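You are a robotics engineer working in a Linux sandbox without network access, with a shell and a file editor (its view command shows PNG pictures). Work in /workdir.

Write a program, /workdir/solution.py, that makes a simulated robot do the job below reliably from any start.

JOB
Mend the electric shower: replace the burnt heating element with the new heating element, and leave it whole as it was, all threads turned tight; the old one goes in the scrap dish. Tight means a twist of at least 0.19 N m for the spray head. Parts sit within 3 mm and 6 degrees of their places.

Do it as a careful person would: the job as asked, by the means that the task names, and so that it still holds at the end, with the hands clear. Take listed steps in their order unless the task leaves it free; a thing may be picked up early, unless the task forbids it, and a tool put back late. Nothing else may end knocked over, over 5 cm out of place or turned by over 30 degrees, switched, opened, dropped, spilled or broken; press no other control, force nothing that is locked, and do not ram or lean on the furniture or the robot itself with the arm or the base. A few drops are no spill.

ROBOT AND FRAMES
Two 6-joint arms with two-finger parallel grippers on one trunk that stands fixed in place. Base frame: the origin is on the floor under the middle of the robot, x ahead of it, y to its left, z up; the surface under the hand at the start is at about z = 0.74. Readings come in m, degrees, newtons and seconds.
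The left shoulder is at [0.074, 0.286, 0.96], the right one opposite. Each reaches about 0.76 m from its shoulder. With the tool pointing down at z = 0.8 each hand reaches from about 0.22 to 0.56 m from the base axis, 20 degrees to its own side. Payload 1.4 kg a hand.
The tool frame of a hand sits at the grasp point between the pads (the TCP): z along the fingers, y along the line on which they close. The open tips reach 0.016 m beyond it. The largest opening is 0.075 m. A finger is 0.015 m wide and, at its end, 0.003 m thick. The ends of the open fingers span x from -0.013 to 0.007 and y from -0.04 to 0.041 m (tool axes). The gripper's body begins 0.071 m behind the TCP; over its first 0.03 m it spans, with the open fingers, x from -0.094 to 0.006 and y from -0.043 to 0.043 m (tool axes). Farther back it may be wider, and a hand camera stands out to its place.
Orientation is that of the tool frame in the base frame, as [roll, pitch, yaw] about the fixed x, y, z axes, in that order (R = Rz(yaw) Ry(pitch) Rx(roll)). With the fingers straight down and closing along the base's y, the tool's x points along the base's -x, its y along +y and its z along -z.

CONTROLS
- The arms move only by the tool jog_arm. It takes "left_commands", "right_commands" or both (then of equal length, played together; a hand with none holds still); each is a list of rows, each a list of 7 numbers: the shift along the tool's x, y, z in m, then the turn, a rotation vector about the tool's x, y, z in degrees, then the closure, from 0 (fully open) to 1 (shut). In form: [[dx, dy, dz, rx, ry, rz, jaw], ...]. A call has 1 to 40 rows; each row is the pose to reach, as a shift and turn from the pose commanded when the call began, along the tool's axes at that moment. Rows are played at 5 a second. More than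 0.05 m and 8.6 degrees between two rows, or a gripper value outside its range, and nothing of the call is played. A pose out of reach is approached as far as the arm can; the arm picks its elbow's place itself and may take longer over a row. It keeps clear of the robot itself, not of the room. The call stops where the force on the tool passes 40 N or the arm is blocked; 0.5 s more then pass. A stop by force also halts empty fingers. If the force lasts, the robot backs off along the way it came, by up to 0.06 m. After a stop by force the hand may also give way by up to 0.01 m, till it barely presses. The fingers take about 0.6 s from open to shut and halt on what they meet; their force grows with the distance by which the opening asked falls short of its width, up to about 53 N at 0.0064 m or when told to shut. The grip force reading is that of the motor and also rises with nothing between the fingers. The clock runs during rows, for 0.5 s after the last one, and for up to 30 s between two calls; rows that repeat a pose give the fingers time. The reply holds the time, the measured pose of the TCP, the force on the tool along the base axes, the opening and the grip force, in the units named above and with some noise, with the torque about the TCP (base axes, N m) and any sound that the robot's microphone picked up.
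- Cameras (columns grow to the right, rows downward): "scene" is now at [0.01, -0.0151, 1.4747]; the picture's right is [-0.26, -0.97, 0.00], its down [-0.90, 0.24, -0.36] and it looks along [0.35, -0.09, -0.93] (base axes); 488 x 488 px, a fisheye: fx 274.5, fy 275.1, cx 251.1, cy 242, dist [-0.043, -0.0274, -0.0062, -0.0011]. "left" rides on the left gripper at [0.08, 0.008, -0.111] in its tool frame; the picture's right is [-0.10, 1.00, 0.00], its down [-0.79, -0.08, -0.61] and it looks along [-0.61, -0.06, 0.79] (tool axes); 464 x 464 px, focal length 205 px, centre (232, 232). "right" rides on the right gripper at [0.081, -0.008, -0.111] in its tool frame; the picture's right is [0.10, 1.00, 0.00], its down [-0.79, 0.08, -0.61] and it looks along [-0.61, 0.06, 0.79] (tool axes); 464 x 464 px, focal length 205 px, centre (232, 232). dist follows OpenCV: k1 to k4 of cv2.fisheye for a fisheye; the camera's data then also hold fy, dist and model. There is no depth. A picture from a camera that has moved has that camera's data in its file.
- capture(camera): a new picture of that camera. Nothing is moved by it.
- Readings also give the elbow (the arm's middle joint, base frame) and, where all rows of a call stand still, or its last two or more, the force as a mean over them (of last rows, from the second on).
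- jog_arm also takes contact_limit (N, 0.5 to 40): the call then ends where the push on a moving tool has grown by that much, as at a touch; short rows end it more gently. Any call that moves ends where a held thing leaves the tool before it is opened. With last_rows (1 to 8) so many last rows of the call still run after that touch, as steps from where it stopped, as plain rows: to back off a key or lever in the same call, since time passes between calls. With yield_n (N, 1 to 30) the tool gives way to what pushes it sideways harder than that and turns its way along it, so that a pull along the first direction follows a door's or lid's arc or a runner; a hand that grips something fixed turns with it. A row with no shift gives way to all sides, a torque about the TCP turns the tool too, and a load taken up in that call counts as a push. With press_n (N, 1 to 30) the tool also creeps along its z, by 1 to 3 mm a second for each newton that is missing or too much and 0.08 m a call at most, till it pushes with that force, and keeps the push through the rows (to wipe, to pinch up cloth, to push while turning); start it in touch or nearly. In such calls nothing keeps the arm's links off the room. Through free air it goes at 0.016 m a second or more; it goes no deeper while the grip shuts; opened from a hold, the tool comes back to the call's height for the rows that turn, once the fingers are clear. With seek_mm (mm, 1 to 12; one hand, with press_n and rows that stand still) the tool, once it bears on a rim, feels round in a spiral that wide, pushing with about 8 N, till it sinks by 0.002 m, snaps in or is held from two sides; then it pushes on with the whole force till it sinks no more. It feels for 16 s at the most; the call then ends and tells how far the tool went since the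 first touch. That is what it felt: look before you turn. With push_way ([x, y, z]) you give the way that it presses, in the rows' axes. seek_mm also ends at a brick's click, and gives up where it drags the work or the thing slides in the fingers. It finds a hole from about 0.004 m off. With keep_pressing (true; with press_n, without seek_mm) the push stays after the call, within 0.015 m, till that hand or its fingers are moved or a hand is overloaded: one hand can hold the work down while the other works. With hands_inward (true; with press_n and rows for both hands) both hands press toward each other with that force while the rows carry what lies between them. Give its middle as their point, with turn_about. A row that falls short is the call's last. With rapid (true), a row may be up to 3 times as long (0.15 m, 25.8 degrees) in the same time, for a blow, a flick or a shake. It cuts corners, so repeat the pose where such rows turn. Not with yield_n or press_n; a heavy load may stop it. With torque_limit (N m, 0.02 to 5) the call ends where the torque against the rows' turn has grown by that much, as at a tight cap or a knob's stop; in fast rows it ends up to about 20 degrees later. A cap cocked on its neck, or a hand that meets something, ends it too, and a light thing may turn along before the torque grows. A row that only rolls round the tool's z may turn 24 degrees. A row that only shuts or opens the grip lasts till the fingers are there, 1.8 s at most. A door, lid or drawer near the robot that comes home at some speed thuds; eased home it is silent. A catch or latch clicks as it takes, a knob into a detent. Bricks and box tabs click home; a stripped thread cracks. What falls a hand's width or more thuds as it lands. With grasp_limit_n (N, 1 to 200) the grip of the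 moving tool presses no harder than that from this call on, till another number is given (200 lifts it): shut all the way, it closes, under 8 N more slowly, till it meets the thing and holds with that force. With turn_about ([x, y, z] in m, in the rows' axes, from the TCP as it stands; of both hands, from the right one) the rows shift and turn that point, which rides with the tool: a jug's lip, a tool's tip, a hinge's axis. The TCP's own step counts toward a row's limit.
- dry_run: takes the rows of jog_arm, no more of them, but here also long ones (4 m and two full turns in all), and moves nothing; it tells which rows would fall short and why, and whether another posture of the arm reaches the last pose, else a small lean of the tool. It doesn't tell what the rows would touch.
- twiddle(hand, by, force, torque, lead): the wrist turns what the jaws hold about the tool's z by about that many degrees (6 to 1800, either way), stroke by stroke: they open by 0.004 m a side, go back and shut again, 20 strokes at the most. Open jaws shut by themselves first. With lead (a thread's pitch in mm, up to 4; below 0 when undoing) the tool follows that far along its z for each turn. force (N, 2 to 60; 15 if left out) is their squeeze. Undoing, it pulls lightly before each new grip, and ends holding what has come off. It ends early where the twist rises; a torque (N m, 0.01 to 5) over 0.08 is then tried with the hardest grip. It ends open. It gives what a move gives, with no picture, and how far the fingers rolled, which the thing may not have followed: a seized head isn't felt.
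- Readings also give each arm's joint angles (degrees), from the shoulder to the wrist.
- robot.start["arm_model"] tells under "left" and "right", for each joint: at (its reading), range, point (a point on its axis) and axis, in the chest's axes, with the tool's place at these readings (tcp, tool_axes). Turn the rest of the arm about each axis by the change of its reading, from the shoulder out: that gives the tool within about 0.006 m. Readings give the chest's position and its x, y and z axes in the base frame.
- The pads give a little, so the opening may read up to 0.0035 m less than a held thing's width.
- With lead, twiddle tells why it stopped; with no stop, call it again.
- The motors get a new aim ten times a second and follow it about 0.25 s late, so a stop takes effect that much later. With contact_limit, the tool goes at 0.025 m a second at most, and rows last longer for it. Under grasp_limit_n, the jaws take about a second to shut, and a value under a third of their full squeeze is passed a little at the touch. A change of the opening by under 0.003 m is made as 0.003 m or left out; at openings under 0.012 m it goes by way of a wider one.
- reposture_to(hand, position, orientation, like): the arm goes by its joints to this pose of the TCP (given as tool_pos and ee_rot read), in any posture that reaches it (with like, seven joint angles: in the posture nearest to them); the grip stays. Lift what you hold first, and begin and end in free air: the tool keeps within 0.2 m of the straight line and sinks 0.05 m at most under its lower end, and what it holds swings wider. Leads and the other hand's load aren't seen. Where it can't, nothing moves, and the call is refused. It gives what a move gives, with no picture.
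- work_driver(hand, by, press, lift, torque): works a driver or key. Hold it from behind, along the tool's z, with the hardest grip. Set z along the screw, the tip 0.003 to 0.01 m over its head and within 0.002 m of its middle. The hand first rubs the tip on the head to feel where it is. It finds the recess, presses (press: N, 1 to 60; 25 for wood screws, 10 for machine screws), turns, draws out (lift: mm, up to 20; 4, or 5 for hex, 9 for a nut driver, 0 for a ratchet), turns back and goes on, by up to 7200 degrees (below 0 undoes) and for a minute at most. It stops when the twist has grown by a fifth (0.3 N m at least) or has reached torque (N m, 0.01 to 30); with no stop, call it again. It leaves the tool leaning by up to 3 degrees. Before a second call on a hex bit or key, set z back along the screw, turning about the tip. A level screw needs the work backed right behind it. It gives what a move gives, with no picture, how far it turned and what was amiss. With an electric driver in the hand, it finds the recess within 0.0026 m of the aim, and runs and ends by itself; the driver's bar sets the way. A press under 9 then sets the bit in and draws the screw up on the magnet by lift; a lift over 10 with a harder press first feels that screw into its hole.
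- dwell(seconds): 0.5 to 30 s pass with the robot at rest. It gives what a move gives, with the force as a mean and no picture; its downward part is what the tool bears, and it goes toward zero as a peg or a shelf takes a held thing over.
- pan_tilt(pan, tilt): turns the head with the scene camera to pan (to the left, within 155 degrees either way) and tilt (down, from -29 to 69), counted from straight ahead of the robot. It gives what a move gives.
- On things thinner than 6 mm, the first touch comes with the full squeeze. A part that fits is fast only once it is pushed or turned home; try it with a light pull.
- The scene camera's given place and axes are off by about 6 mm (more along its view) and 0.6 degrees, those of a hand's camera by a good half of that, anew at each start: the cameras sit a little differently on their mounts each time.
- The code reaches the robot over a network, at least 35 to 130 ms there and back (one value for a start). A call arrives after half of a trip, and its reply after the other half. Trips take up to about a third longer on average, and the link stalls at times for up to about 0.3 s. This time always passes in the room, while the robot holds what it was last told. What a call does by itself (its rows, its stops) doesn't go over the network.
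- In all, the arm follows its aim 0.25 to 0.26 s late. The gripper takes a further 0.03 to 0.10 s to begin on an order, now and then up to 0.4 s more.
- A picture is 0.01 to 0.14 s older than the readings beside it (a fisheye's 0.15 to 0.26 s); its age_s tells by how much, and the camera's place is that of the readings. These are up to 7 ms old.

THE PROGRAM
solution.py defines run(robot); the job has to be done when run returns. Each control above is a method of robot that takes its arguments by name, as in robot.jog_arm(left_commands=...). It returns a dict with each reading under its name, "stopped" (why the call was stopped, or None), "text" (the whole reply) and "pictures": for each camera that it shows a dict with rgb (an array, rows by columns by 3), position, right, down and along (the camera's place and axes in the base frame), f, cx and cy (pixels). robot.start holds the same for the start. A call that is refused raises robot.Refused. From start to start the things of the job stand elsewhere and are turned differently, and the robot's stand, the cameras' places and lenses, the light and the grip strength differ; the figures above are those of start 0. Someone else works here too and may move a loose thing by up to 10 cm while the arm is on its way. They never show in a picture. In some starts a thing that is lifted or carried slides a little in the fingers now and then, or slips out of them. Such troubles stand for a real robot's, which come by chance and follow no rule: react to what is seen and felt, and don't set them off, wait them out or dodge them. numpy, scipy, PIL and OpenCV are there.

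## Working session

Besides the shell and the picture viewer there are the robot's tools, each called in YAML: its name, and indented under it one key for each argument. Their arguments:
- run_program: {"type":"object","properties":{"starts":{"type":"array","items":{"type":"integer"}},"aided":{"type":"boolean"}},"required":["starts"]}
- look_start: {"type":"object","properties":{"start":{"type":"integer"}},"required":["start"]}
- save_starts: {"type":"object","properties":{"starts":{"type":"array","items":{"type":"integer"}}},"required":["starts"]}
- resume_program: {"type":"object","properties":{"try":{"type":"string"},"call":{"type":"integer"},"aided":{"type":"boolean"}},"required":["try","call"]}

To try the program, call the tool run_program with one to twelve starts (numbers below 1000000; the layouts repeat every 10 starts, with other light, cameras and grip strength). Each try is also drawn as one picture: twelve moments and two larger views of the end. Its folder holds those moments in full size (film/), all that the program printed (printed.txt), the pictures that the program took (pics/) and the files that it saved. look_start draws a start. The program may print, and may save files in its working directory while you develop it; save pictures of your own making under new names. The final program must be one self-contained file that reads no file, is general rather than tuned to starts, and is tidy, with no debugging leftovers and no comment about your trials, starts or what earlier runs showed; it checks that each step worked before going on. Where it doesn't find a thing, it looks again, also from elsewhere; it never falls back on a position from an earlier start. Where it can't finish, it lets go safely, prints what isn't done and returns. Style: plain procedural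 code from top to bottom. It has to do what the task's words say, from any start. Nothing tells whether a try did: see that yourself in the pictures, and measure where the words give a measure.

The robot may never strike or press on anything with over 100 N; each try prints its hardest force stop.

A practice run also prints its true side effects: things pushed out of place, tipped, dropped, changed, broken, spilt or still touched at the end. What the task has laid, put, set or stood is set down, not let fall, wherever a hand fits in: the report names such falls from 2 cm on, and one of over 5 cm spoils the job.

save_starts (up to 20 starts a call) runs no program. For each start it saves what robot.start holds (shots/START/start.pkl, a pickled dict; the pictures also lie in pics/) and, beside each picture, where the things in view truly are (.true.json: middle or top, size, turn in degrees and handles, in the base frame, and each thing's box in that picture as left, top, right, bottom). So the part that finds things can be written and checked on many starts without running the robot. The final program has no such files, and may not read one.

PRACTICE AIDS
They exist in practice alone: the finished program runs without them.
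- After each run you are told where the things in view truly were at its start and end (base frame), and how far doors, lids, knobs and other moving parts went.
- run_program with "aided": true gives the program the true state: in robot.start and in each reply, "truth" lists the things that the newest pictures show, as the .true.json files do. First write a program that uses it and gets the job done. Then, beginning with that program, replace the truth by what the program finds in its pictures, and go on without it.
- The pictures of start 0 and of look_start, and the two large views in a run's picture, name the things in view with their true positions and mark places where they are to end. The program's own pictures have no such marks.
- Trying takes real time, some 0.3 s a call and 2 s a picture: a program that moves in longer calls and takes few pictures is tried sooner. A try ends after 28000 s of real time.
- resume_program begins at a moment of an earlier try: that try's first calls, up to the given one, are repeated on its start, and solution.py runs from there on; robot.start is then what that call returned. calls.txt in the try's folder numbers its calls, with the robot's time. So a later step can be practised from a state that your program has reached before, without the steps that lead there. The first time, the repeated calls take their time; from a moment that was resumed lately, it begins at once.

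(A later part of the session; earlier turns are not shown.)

View /workdir/tmp/m.png

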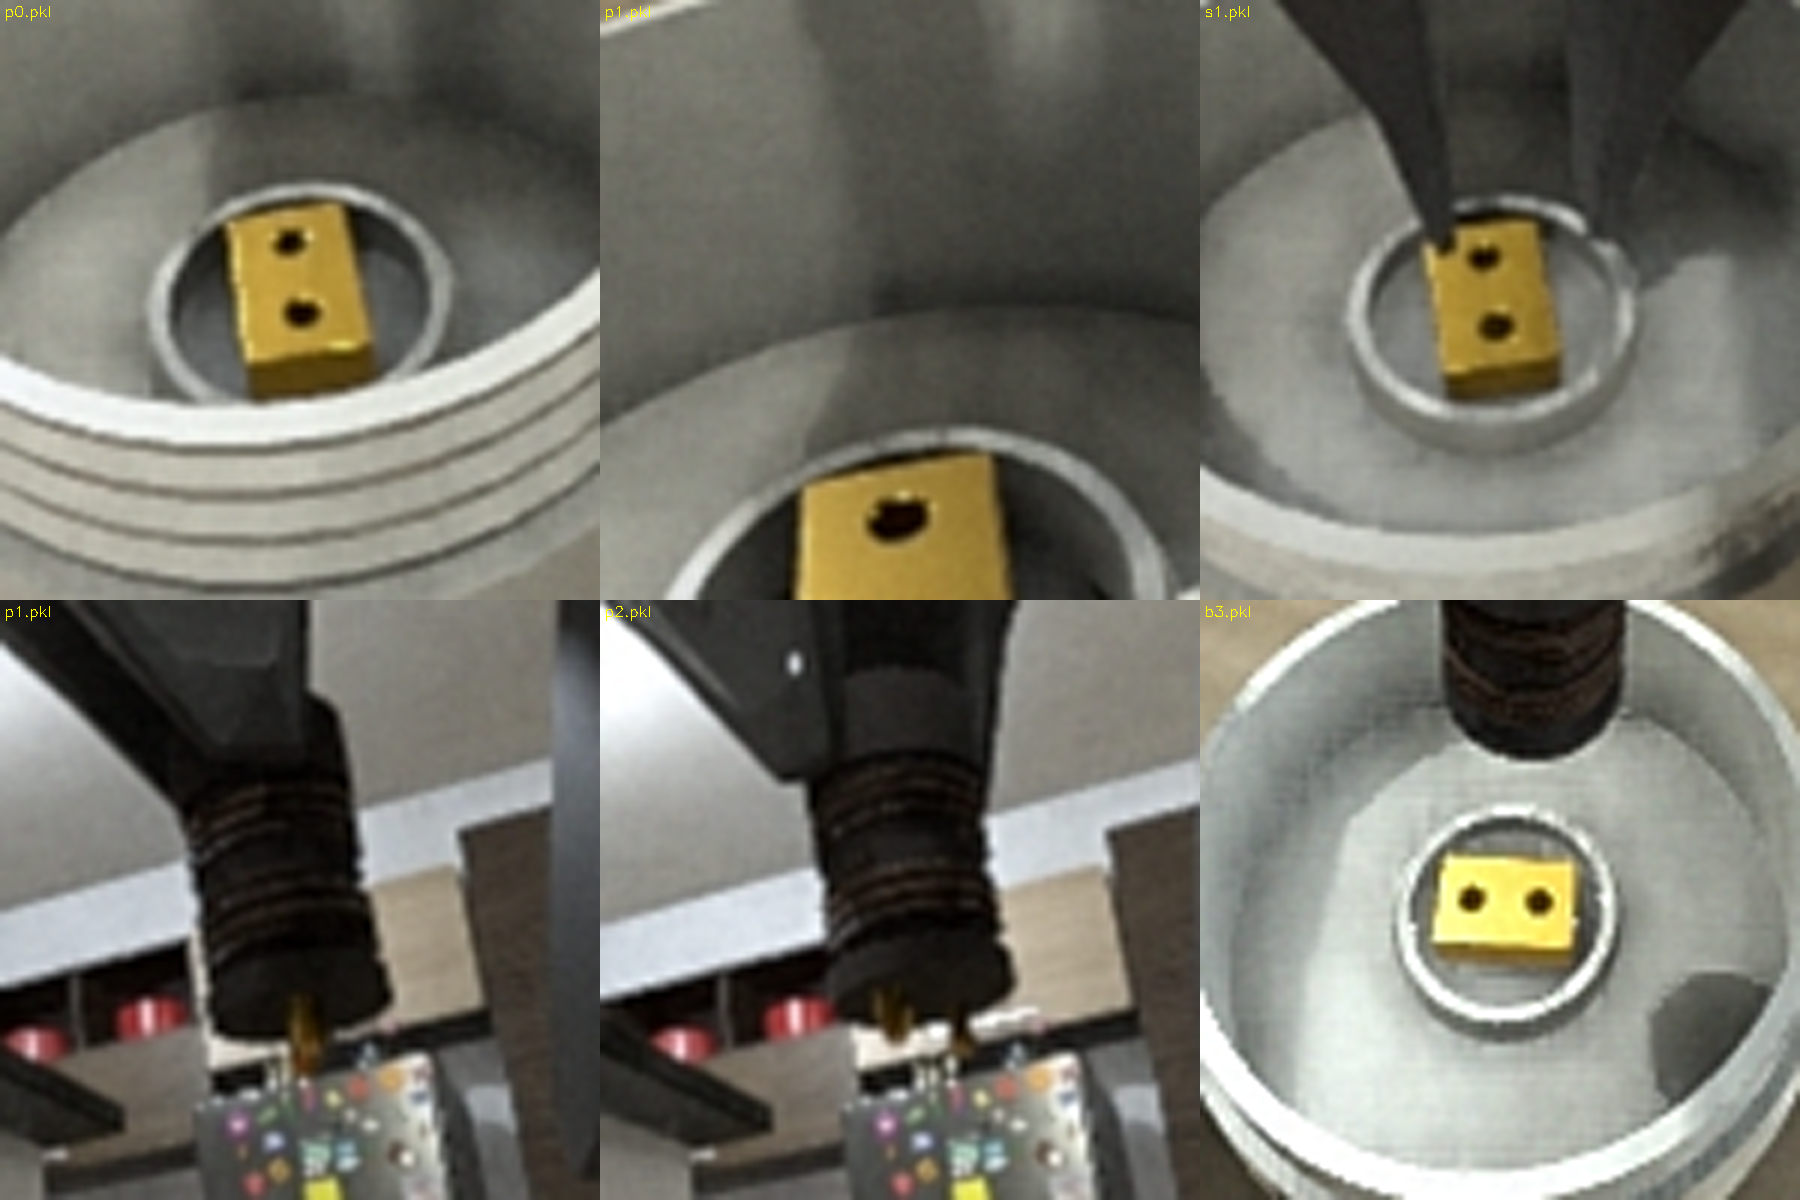

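```bash
cd /workdir; ls; ls dev; cat dev/lib0.py; cat dev/kin.py; cat dev/mont.py
```

```text
dev
pics
runs
shots
solution.py
start0
tmp
e1.py
e10.py
e2.py
e3.py
e4.py
e5.py
e6.py
e7.py
e8.py
e9.py
kin.py
lib0.py
model.py
mont.py
t1.py
t2.py
t3.py
import numpy as np, cv2, pickle, json
from scipy.spatial.transform import Rotation as Rot
np.set_printoptions(precision=4, suppress=True, linewidth=200)
S = {}
def Rm(rpy): return Rot.from_euler('xyz', rpy, degrees=True).as_matrix()
def down(yaw=0.0, lean=0.0):
    """tool down; yaw about base z; lean: fingers point forward by lean degrees"""
    R0 = np.diag([-1.0, 1.0, -1.0])
    return Rot.from_euler('z', yaw, degrees=True).as_matrix() @ Rot.from_euler('y', -lean, degrees=True).as_matrix() @ R0
def init(robot):
    S['robot'] = robot; S['r'] = robot.start
    S['cmd'] = {h: pose(h) for h in ('left', 'right')}
    S['jaw'] = {h: 1 - robot.start[h + '_width'] / 0.075 if robot.start[h + '_gripper_force'] < 3 else 1.0 for h in ('left', 'right')}
    S['jaw'] = {h: min(1, max(0, v)) for h, v in S['jaw'].items()}
    S['n'] = 0
def pose(h):
    r = S['r']
    return np.array(r[h + '_tool_pos'], float), Rm(r[h + '_ee_rot'])
def show(h, tag=''):
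    r = S['r']
    print(f"{tag:14s} t={r['time']:.1f} {h[0]} p={np.array(r[h+'_tool_pos'])} rot={r[h+'_ee_rot']} F={r[h+'_wrist_force']} T={r[h+'_torque']} w={r[h+'_width']} g={r[h+'_gripper_force']} j={r[h+'_joint angles']} stop={r['stopped']}")
def rows_to(h, p, R, jaw, step=0.03, astep=7.0, hold=0):
    p0, R0 = S['cmd'][h]
    d = R0.T @ (np.array(p) - p0); rv = np.degrees(Rot.from_matrix(R0.T @ R).as_rotvec())
    n = int(max(1, np.ceil(np.linalg.norm(d) / step), np.ceil(np.linalg.norm(rv) / astep)))
    rows = [list(d * k / n) + list(rv * k / n) + [jaw] for k in range(1, n + 1)]
    return [[float(x) for x in r] for r in rows + [rows[-1]] * hold]
def move(h, p, R=None, jaw=None, step=0.03, astep=7.0, hold=0, **kw):
    if R is None: R = S['cmd'][h][1]
    if jaw is None: jaw = S['jaw'][h]
    rows = rows_to(h, p, R, jaw, step, astep, hold)
    r = S['robot'].jog_arm(**{h + '_commands': rows}, **kw)
    S['r'] = r; S['jaw'][h] = jaw
    S['cmd'][h] = (np.array(p, float), R) if not r['stopped'] else pose(h)
    return r
def snap(cam, name):
    r = S['robot'].capture(camera=cam)
    pic = r['pictures'][cam]
    d = dict(pic=pic, truth=r.get('truth'), read={k: v for k, v in S['r'].items() if k not in ('pictures',)})
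    pickle.dump(d, open(f'{name}.pkl', 'wb'))
    return pic
def thing(name, r=None):
    r = r or S['robot'].start
    for t in r['truth']:
        if t['name'] == name and 'centre' in t: return t
def tr(r=None):
    r = r or S['robot'].capture(camera='scene')
    for t in r.get('truth', []):
        if 'centre' in t and t['name'] not in ('leaflet', 'scrap dish','kitchen light switch'): print('     ', t['name'], t['centre'], t['size'], t['yaw'], t['tilt'], t['foot_top_z'])
    return r
def extra(r):
    for l in r['text'].split('\n'):
        if not l.startswith(('time:', 'left_', 'right_', 'chest', 'head pan')): print('   >', l)
KP = np.array([80, 80, 80, 10, 10, 10.0])
def ffpose(h, p, R, F, M=np.zeros(3)):
    m = MODEL[h]
    q, _ = ik(m, p, R, S['r'][h + '_joint angles'])
    q[IDX] += np.degrees(jac(m, q).T @ np.r_[F, M] / KP)
    return fk(m, q)
def move2(goals, n, hold=0, **kw):
    args = {}
    for h, (p, R) in goals.items():
        p0, R0 = S['cmd'][h]
        d = R0.T @ (np.array(p) - p0); rv = np.degrees(Rot.from_matrix(R0.T @ R).as_rotvec())
        rows = [[float(x) for x in list(d * k / n) + list(rv * k / n) + [S['jaw'][h]]] for k in range(1, n + 1)]
        args[h + '_commands'] = rows + [rows[-1]] * hold
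    r = S['robot'].jog_arm(**args, **kw); S['r'] = r
    for h in goals: S['cmd'][h] = goals[h] if not r['stopped'] else pose(h)
    return r
def tr2(skip=('leaflet', 'scrap dish','kitchen light switch','card holder','spray head','baffle plate')):
    r = S['robot'].capture(camera='scene')
    for t in r.get('truth', []):
        if 'centre' in t and t['name'] not in skip: print('     ', t['name'], t['centre'], t['yaw'], t['tilt'], t['foot_top_z'])
    return r
import numpy as np
from scipy.spatial.transform import Rotation as Rot
from scipy.optimize import least_squares
def rodr(axis, a):
    x, y, z = axis; K = np.array([[0, -z, y], [z, 0, -x], [-y, x, 0]])
    return np.eye(3) + np.sin(a) * K + (1 - np.cos(a)) * K @ K
def fk(m, q, chest=np.array([0, 0, 0.96])):
    R = np.eye(3); t = np.zeros(3)
    for i in range(7):
        ax = np.array(m['axis'][i]); n = np.linalg.norm(ax)
        if n < 0.5: continue
        Ri = rodr(ax / n, np.radians(q[i] - m['at'][i])); p = np.array(m['point'][i])
        t = t + R @ (p - Ri @ p); R = R @ Ri
    return chest + t + R @ np.array(m['tcp']), R @ np.array(m['tool_axes']).T
IDX = [0, 1, 3, 4, 5, 6]
def ik(m, p, R, q0=None):
    q = np.array(m['at'] if q0 is None else q0, float)
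    lo = np.array(m['range'])[IDX, 0]; hi = np.array(m['range'])[IDX, 1]
    def f(x):
        q[IDX] = x; pp, RR = fk(m, q)
        return np.r_[(pp - p) * 1000, Rot.from_matrix(RR @ R.T).as_rotvec() * 200]
    s = least_squares(f, np.clip(q[IDX], lo + .01, hi - .01), bounds=(lo, hi))
    q[IDX] = s.x
    return q, np.linalg.norm(s.fun)
def jac(m, q):
    p0, R0 = fk(m, q); J = np.zeros((6, 6))
    for k, i in enumerate(IDX):
        qq = np.array(q, float); qq[i] += 0.01
        p, R = fk(m, qq)
        J[:, k] = np.r_[p - p0, Rot.from_matrix(R @ R0.T).as_rotvec()] / np.radians(0.01)
    return J
import sys,cv2,pickle,numpy as np
# usage: mont.py out scale cols rot files...
out,sc,cols,rot=sys.argv[1],float(sys.argv[2]),int(sys.argv[3]),int(sys.argv[4])
ims=[]
for f in sys.argv[5:]:
    crop=None
    if '@' in f:
        f,c=f.split('@'); crop=[int(x) for x in c.split(',')]
    im=pickle.load(open(f,'rb'))['pic']['rgb'][:,:,::-1] if f.endswith('pkl') else cv2.imread(f)
    if crop: im=im[crop[1]:crop[3],crop[0]:crop[2]]
    if rot: im=im[::-1,::-1]
    im=cv2.resize(np.ascontiguousarray(im),None,fx=sc,fy=sc,interpolation=cv2.INTER_CUBIC)
    cv2.putText(im,f.split('/')[-1],(4,16),0,0.5,(0,255,255),1)
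    ims.append(im)
h=max(i.shape[0] for i in ims);w=max(i.shape[1] for i in ims)
ims=[cv2.copyMakeBorder(i,0,h-i.shape[0],0,w-i.shape[1],0) for i in ims]
while len(ims)%cols: ims.append(ims[0]*0)
cv2.imwrite(out,np.vstack([np.hstack(ims[i:i+cols]) for i in range(0,len(ims),cols)]))
```

```bash
cd /workdir; ls tries 2>/dev/null || ls -d */; cat dev/e10.py; cat dev/e9.py; cat dev/model.py | head -c 1500
```

```text
dev/
pics/
runs/
shots/
start0/
tmp/
def run(robot):
    init(robot)
    S['jaw']['left'] = 1.0; S['jaw']['right'] = 1.0
    pl, Rl = pose('left')
    move('left', pl, jaw=0.5)
    move('left', pl + [-0.02, 0.06, 0.08], jaw=0.0)
    r = tr2()
    c = np.array([0.429, -0.081, 0])
    move('right', [0.42, -0.12, 0.95], down(20, 10))
    move('left', [0.41, -0.06, 0.90], down(-70, 55)); show('left'); snap('left', 'p0')
    move('left', [0.41, -0.10, 0.885], down(-70, 70)); show('left'); snap('left', 'p1')
    move('right', [0.42, -0.12, 0.95], down(-30, 10)); snap('left', 'p2'); snap('right', 'q0')
    move('left', [0.38, -0.02, 0.90], down(-70, 50))
    move('right', [0.36, -0.33, 0.95], down(0, 10)); snap('right', 'q1')
    for i, (p, yaw, lean) in enumerate([([0.42, -0.07, 0.85], -70, 10), ([0.425, -0.078, 0.80], -70, 0), ([0.43, -0.1, 0.81], -70, -25), ([0.429, -0.081, 0.80], -20, 0), ([0.429, -0.081, 0.83], -20, 20)]):
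        move('left', np.array(p) + [0, 0, 0.04], down(yaw, lean), jaw=0.8)
        move('left', p, down(yaw, lean)); show('left'); snap('left', f's{i}')
    move('left', [0.40, -0.02, 0.92], down(-20, 10))
    move('left', [0.36, 0.02, 0.92], down(-90, 45), jaw=0.0)
    move('right', [0.30, -0.15, 0.90], down(50, 50)); show('right'); snap('right', 'g0')
    move('left', [0.40, 0.02, 0.92], down(0, 0), jaw=0.0); show('left'); snap('right', 'g1')
    move('right', [0.40, -0.16, 0.96], down(90, 55)); show('right'); snap('right', 'g2')
    tr2()
def pull(forces, share=1.0):
    pr, Rr = pose('right'); pl, Rl = pose('left')
    for f in forces:
        F = np.array([0, 0, f * 1.0])
        M = np.cross(pl - pr, F)
        Ml = -M / np.linalg.norm(M) * min(0.3, np.linalg.norm(M))
        r = move2({'right': ffpose('right', pr, Rr, F, share * (M + Ml)), 'left': ffpose('left', pl, Rl, -F * 0.7, Ml)}, 2, hold=1)
        show('right', f'pull {f}'); show('left'); extra(r); tr2()
        if pose('right')[0][2] > pr[2] + 0.025: break
    r = move2({'right': (pr + [0, 0, 0.075], Rr), 'left': (pl, Rl)}, 4, hold=1)
    show('right', f'back'); show('left'); extra(r); tr2()
def run(robot):
    init(robot)
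    S['jaw']['left'] = 1.0; S['jaw']['right'] = 1.0
    pull((10, 16, 19, 22, 25, 28))
    snap('right', 'a0')
    move('right', [0.42, -0.3, 0.88], down(0, 10))
    r = move('right', [0.42, -0.3, 0.80]); snap('right', 'a1')
    r = move('right', [0.42, -0.3, 0.783], step=0.005); show('right'); tr2()
    move('right', S['cmd']['right'][0], jaw=0.0)
    move('right', [0.42, -0.3, 0.87])
    move('left', S['cmd']['left'][0], jaw=0.55); move('left', S['cmd']['left'][0], jaw=1.0); show('left')
    r = tr2()
    c = np.array(thing('burnt heating element', r)['centre']); c[2] = 0
    move('right', c + [0, 0, 0.86], down(20, 10), jaw=0.4); snap('right', 'b0')
    move('right', c + [0, 0, 0.82], step=0.01); show('right'); snap('right', 'b1')
    move('right', c + [0, 0, 0.818], jaw=1.0); show('right'); snap('right', 'b2')
    pull((6, 10, 14, 18, 22, 25, 28))
    snap('right', 'b3'); snap('left', 'l0')
MODEL = {'left': {'at': [43.62, 16.03, 0.01, 88.49, 76.35, 90.33, 43.35], 'range': [[-148.0, 173.0], [-88.0, 118.0], [0.0, 0.0], [2.0, 175.0], [-88.0, 88.0], [2.0, 178.0], [-118.0, 118.0]], 'point': [[0.06, 0.3, -0.0409], [0.0745, 0.2862, 0.0], [0.0745, 0.2862, 0.0], [0.1272, 0.2359, 0.2537], [0.3098, 0.0619, 0.2504], [0.3376, 0.0354, 0.1758], [0.3088, 0.0632, 0.1411]], 'axis': [[0.0, 0.0, -1.0], [0.6899, 0.7239, 0.0], [0.0, 0.0, 0.0], [0.6899, 0.7239, 0.0], [0.6899, 0.7239, 0.0], [0.7239, -0.6898, -0.0153], [0.0071, -0.0147, 0.9999]], 'slides': [False, False, False, False, False, False, False], 'tcp': [0.2639, 0.0653, 0.0104], 'tool_axes': [[-1.0, 0.0046, 0.0072], [0.0047, 0.9999, 0.0147], [-0.0071, 0.0147, -0.9999]]}, 'right': {'at': [12.42, 8.23, 0.0, 97.85, 73.59, 89.58, 12.43], 'range': [[-148.0, 173.0], [-88.0, 118.0], [0.0, 0.0], [2.0, 175.0], [-88.0, 88.0], [2.0, 178.0], [-118.0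, 118.0]], 'point': [[0.06, -0.3, -0.0409], [0.0795, -0.2957, 0.0], [0.0795, -0.2957, 0.0], [0.1164, -0.2876, 0.2613], [0.3626, -0.2334, 0.2511], [0.4016, -0.2248, 0.1773], [0.3631, -0.233, 0.1418]], 'axis': [[0.0, 0.0, 1.0], [-0.215, 0.9766, 0.0], [0.0, 0.0, 0.0], [-0.215, 0.9766, 0.0], [-0.215, 0.9766, 0.0], [-0.9766, -0.215, -0.0058], [0.0041, 0.0084, -1.0]], 'slides': [False, False, False, False, False, False, False], 'tcp': [0.3197, -0.2319, 0.0106], 'tool_axes': [[-1.0, 0.0002, -0.0041], [0.0002, 1.0, 0.0084], [0.0041, 0.0084, -1.0]]}}
```

```bash
cd /workdir; ls runs runs/*; ls start0 start0/pics shots shots/0 shots/0/pics; cat shots/0/pics/*scene*.true.json | head -c 5000
```

```text
runs:
002_start1
003_start0
004_start5
005_start5
006_start5
007_start5
008_start5
009_start5
010_start5
011_start5
012_start5

runs/002_start1:
pics

runs/003_start0:
b0.pkl
b1.pkl
b2.pkl
b3.pkl
b4.pkl
c0.pkl
c1.pkl
c2.pkl
calls.txt
film
film.png
pics
printed.txt
s0.pkl
solution.py

runs/004_start5:
a0.pkl
a1.pkl
a2.pkl
a3.pkl
a4.pkl
a5.pkl
a6.pkl
a7.pkl
calls.txt
film
film.png
pics
printed.txt
solution.py

runs/005_start5:
calls.txt
film
film.png
l0.pkl
l1.pkl
l2.pkl
l3.pkl
l4.pkl
pics
printed.txt
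r0.pkl
r1.pkl
r2.pkl
s0.pkl
s1.pkl
solution.py

runs/006_start5:
calls.txt
film
film.png
pics
printed.txt
solution.py

runs/007_start5:
calls.txt
film
film.png
l0.pkl
l1.pkl
pics
printed.txt
r0.pkl
r1.pkl
r2.pkl
r3.pkl
r4.pkl
r5.pkl
solution.py

runs/008_start5:
a0.pkl
a1.pkl
a2.pkl
a3.pkl
a4.pkl
b0.pkl
b1.pkl
b2.pkl
b3.pkl
calls.txt
film
film.png
pics
printed.txt
solution.py

runs/009_start5:
calls.txt
film
film.png
log.pkl
pics
printed.txt
solution.py

runs/010_start5:
a0.pkl
calls.txt
film
film.png
l0.pkl
pics
printed.txt
solution.py

runs/011_start5:
a0.pkl
a1.pkl
b0.pkl
b1.pkl
b2.pkl
b3.pkl
calls.txt
film
film.png
l0.pkl
pics
printed.txt
solution.py

runs/012_start5:
calls.txt
film
film.png
g0.pkl
g1.pkl
g2.pkl
p0.pkl
p1.pkl
p2.pkl
pics
printed.txt
q0.pkl
q1.pkl
s0.pkl
s1.pkl
s2.pkl
s3.pkl
s4.pkl
solution.py
shots:
0
1
10
11
12
13
14
15
16
17
18
19
2
3
4
5
6
7
8
9

shots/0:
pics
start.pkl

shots/0/pics:
000_left.json
000_left.png
000_left.true.json
000_right.json
000_right.png
000_right.true.json
000_scene.json
000_scene.png
000_scene.true.json

start0:
pics

start0/pics:
000_left.json
000_left.png
000_right.json
000_right.png
000_scene.json
000_scene.png
{"time_s": 0.0, "things": [{"name": "electric shower", "centre": [0.537, -0.132, 0.77], "size": [0.194, 0.112, 0.06], "yaw": -80.0, "tilt": 0, "foot_top_z": [0.74, 0.8], "box": [211, 156, 270, 180]}, {"name": "new heating element", "centre": [0.512, -0.335, 0.771], "size": [0.025, 0.025, 0.049], "yaw": -67.0, "tilt": 0, "foot_top_z": [0.747, 0.796], "box": [297, 157, 307, 165]}, {"name": "spray head", "centre": [0.54, -0.15, 0.822], "size": [0.116, 0.116, 0.072], "yaw": -80.0, "tilt": 0, "foot_top_z": [0.786, 0.858], "box": [227, 138, 265, 176]}, {"name": "scrap dish", "top": [0.483, 0.173, 0.744], "size": [0.12, 0.09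], "yaw": -76.0}, {"name": "card holder", "centre": [0.512, -0.335, 0.747], "size": [0.08, 0.07, 0.014], "yaw": -67.0, "tilt": 0, "foot_top_z": [0.74, 0.754], "box": [291, 157, 317, 177]}, {"name": "scrap dish", "centre": [0.483, 0.173, 0.752], "size": [0.13, 0.1, 0.025], "yaw": -76.0, "tilt": 0, "foot_top_z": [0.74, 0.765], "box": [129, 194, 143, 227]}]}
```

View /workdir/start0/pics/000_scene.png

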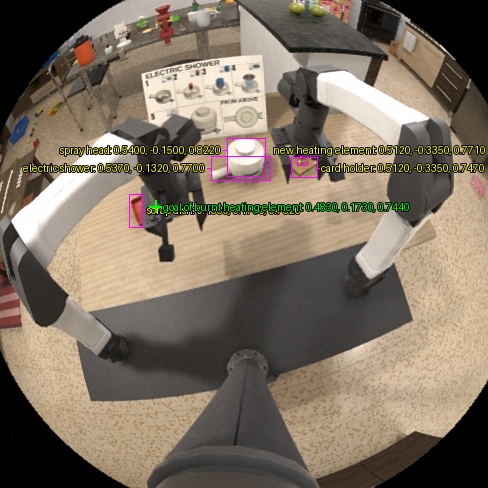

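```bash
cd /workdir; python3 dev/mont.py tmp/m.png 1.3 3 1 runs/003_start0/b1.pkl runs/003_start0/b2.pkl runs/003_start0/b3.pkl runs/003_start0/c0.pkl runs/003_start0/c1.pkl runs/003_start0/c2.pkl; python3 dev/mont.py tmp/m2.png 1.3 3 1 runs/012_start5/{s0,s1,s2,s3,s4,p1}.pkl
```

```text
(no output)
```

View /workdir/tmp/m.png

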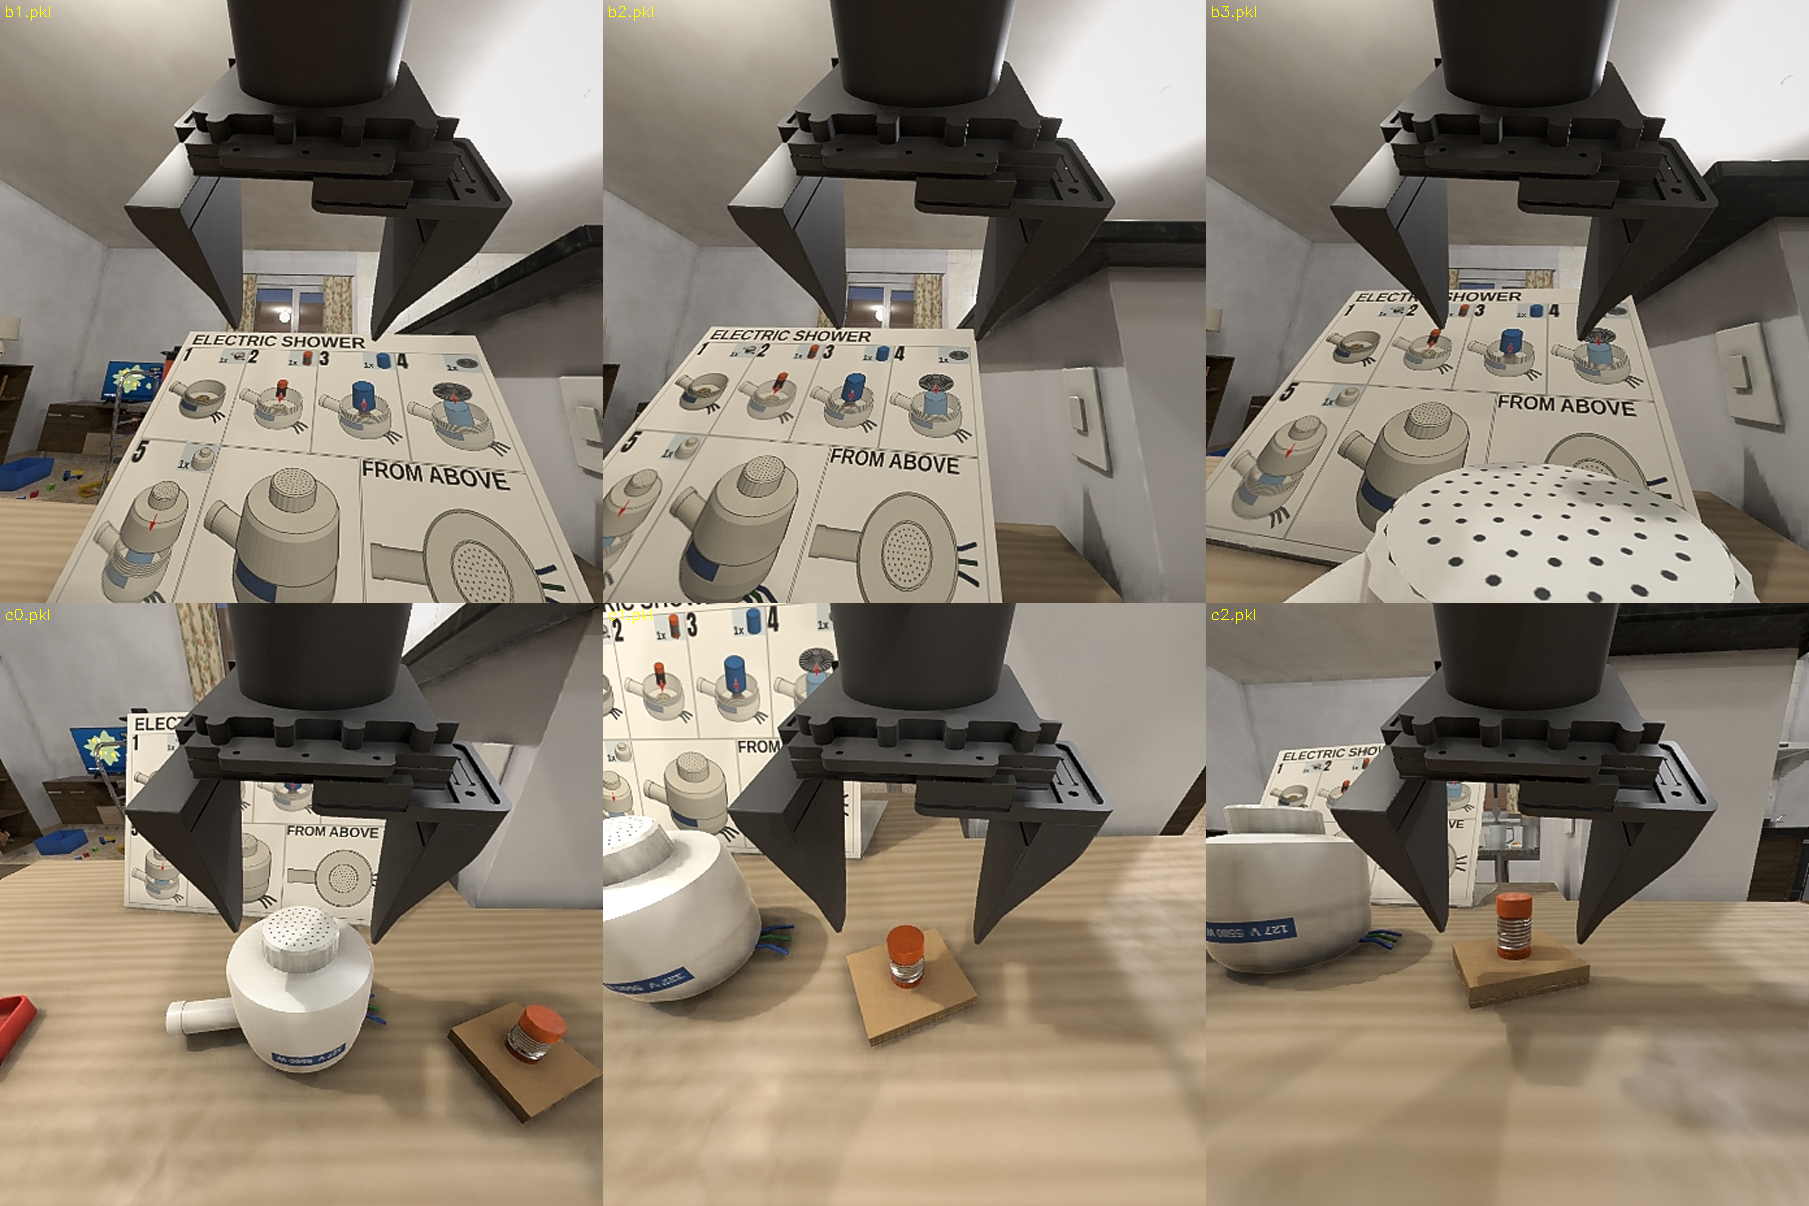

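View /workdir/tmp/m2.png

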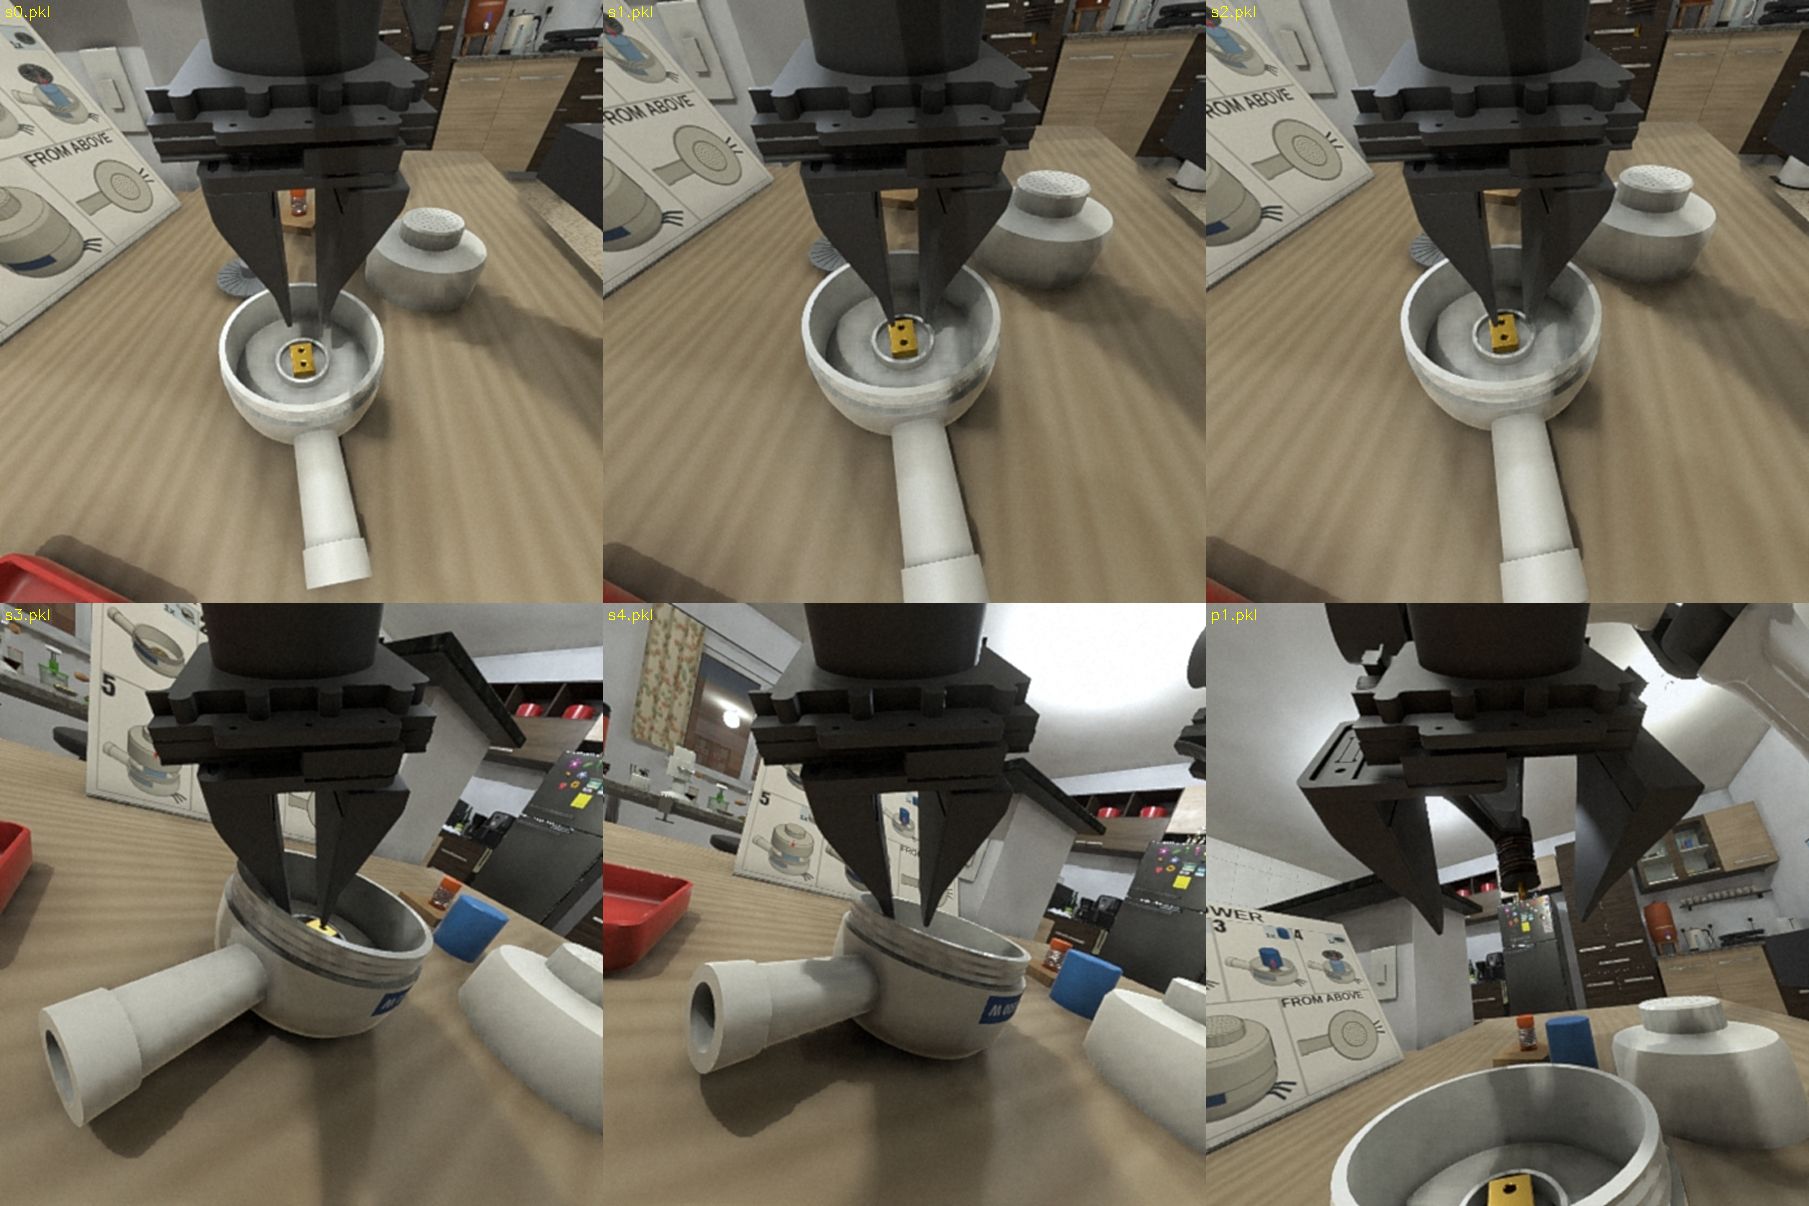

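```bash
cd /workdir; python3 dev/mont.py tmp/m.png 1.0 4 1 runs/004_start5/a{0,1,2,3,4,5,6,7}.pkl runs/007_start5/r{0,1,2,3,4,5}.pkl runs/007_start5/l{0,1}.pkl; python3 dev/mont.py tmp/m2.png 1.0 4 1 runs/008_start5/a{0,1,2,3,4}.pkl runs/008_start5/b{0,1,2,3}.pkl runs/011_start5/{a0,a1,b0,b1,b2,b3,l0}.pkl; python3 - <<'E'
import json,glob
for s in range(10):
    seen={}
    for f in glob.glob(f'shots/{s}/pics/*.true.json')+glob.glob(f'shots/{s+10}/pics/*.true.json'):
        for t in json.load(open(f))['things']:
            if 'centre' in t: seen[t['name']]=t
    print(s)
    for k,t in seen.items(): print('   ',k,t['centre'],t['size'],t['yaw'],t['tilt'])
E
```

```text
0
    electric shower [0.537, -0.132, 0.77] [0.194, 0.112, 0.06] -80.0 0
    new heating element [0.512, -0.335, 0.771] [0.025, 0.025, 0.049] -67.0 0
    spray head [0.54, -0.15, 0.822] [0.116, 0.116, 0.072] -80.0 0
    card holder [0.512, -0.335, 0.747] [0.08, 0.07, 0.014] -67.0 0
    scrap dish [0.483, 0.173, 0.752] [0.13, 0.1, 0.025] -76.0 0
1
    electric shower [0.499, -0.131, 0.77] [0.194, 0.112, 0.06] -97.0 0
    new heating element [0.526, -0.285, 0.752] [0.025, 0.025, 0.049] -91.0 90
    spray head [0.497, -0.148, 0.822] [0.116, 0.116, 0.072] -97.0 0
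    card holder [0.457, -0.311, 0.747] [0.08, 0.07, 0.014] -88.0 0
    scrap dish [0.508, 0.172, 0.752] [0.13, 0.1, 0.025] -88.0 0
2
    electric shower [0.514, -0.123, 0.77] [0.194, 0.112, 0.06] -72.0 0
    new heating element [0.494, -0.371, 0.771] [0.025, 0.025, 0.049] -103.0 0
    spray head [0.52, -0.14, 0.822] [0.116, 0.116, 0.072] -72.0 0
    card holder [0.494, -0.371, 0.747] [0.08, 0.07, 0.014] -103.0 0
    scrap dish [0.525, 0.112, 0.752] [0.13, 0.1, 0.025] -111.0 0
3
    electric shower [0.504, -0.083, 0.77] [0.194, 0.112, 0.06] -94.0 0
    new heating element [0.464, -0.263, 0.771] [0.025, 0.025, 0.049] -89.0 0
    spray head [0.503, -0.101, 0.822] [0.116, 0.116, 0.072] -94.0 0
    card holder [0.464, -0.263, 0.747] [0.08, 0.07, 0.014] -89.0 0
    scrap dish [0.486, 0.239, 0.752] [0.13, 0.1, 0.025] -64.0 0
4
    electric shower [0.518, -0.066, 0.77] [0.194, 0.112, 0.06] -108.0 0
    new heating element [0.417, -0.336, 0.752] [0.025, 0.025, 0.049] 77.0 90
    spray head [0.513, -0.083, 0.822] [0.116, 0.116, 0.072] -108.0 0
    card holder [0.51, -0.271, 0.747] [0.08, 0.07, 0.014] -104.0 0
    scrap dish [0.476, 0.182, 0.752] [0.13, 0.1, 0.025] -101.0 0
5
    electric shower [0.493, -0.101, 0.77] [0.194, 0.112, 0.06] -110.0 0
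    new heating element [0.497, -0.357, 0.771] [0.025, 0.025, 0.049] -100.0 0
    spray head [0.487, -0.117, 0.822] [0.116, 0.116, 0.072] -110.0 0
    scrap dish [0.505, 0.119, 0.752] [0.13, 0.1, 0.025] -93.0 0
    card holder [0.497, -0.357, 0.747] [0.08, 0.07, 0.014] -100.0 0
6
    electric shower [0.502, 0.048, 0.77] [0.194, 0.112, 0.06] -88.0 0
    new heating element [0.549, -0.174, 0.752] [0.025, 0.025, 0.049] 57.0 90
    spray head [0.502, 0.031, 0.822] [0.116, 0.116, 0.072] -88.0 0
    card holder [0.443, -0.194, 0.747] [0.08, 0.07, 0.014] -93.0 0
    scrap dish [0.475, 0.285, 0.752] [0.13, 0.1, 0.025] -84.0 0
7
    electric shower [0.508, -0.085, 0.77] [0.194, 0.112, 0.06] -103.0 0
    new heating element [0.488, -0.265, 0.771] [0.025, 0.025, 0.049] -115.0 0
    spray head [0.505, -0.102, 0.822] [0.116, 0.116, 0.072] -103.0 0
    card holder [0.488, -0.265, 0.747] [0.08, 0.07, 0.014] -115.0 0
    scrap dish [0.482, 0.206, 0.752] [0.13, 0.1, 0.025] -78.0 0
8
    electric shower [0.503, -0.029, 0.77] [0.194, 0.112, 0.06] -105.0 0
    new heating element [0.361, -0.157, 0.752] [0.025, 0.025, 0.049] -30.0 90
    spray head [0.498, -0.047, 0.822] [0.116, 0.116, 0.072] -105.0 0
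    scrap dish [0.479, 0.195, 0.752] [0.13, 0.1, 0.025] -90.0 0
    card holder [0.501, -0.256, 0.747] [0.08, 0.07, 0.014] -87.0 0
9
    electric shower [0.513, -0.078, 0.77] [0.194, 0.112, 0.06] -102.0 0
    new heating element [0.473, -0.317, 0.771] [0.025, 0.025, 0.049] -67.0 0
    spray head [0.509, -0.095, 0.822] [0.116, 0.116, 0.072] -102.0 0
    card holder [0.473, -0.317, 0.747] [0.08, 0.07, 0.014] -67.0 0
    scrap dish [0.505, 0.179, 0.752] [0.13, 0.1, 0.025] -69.0 0
```

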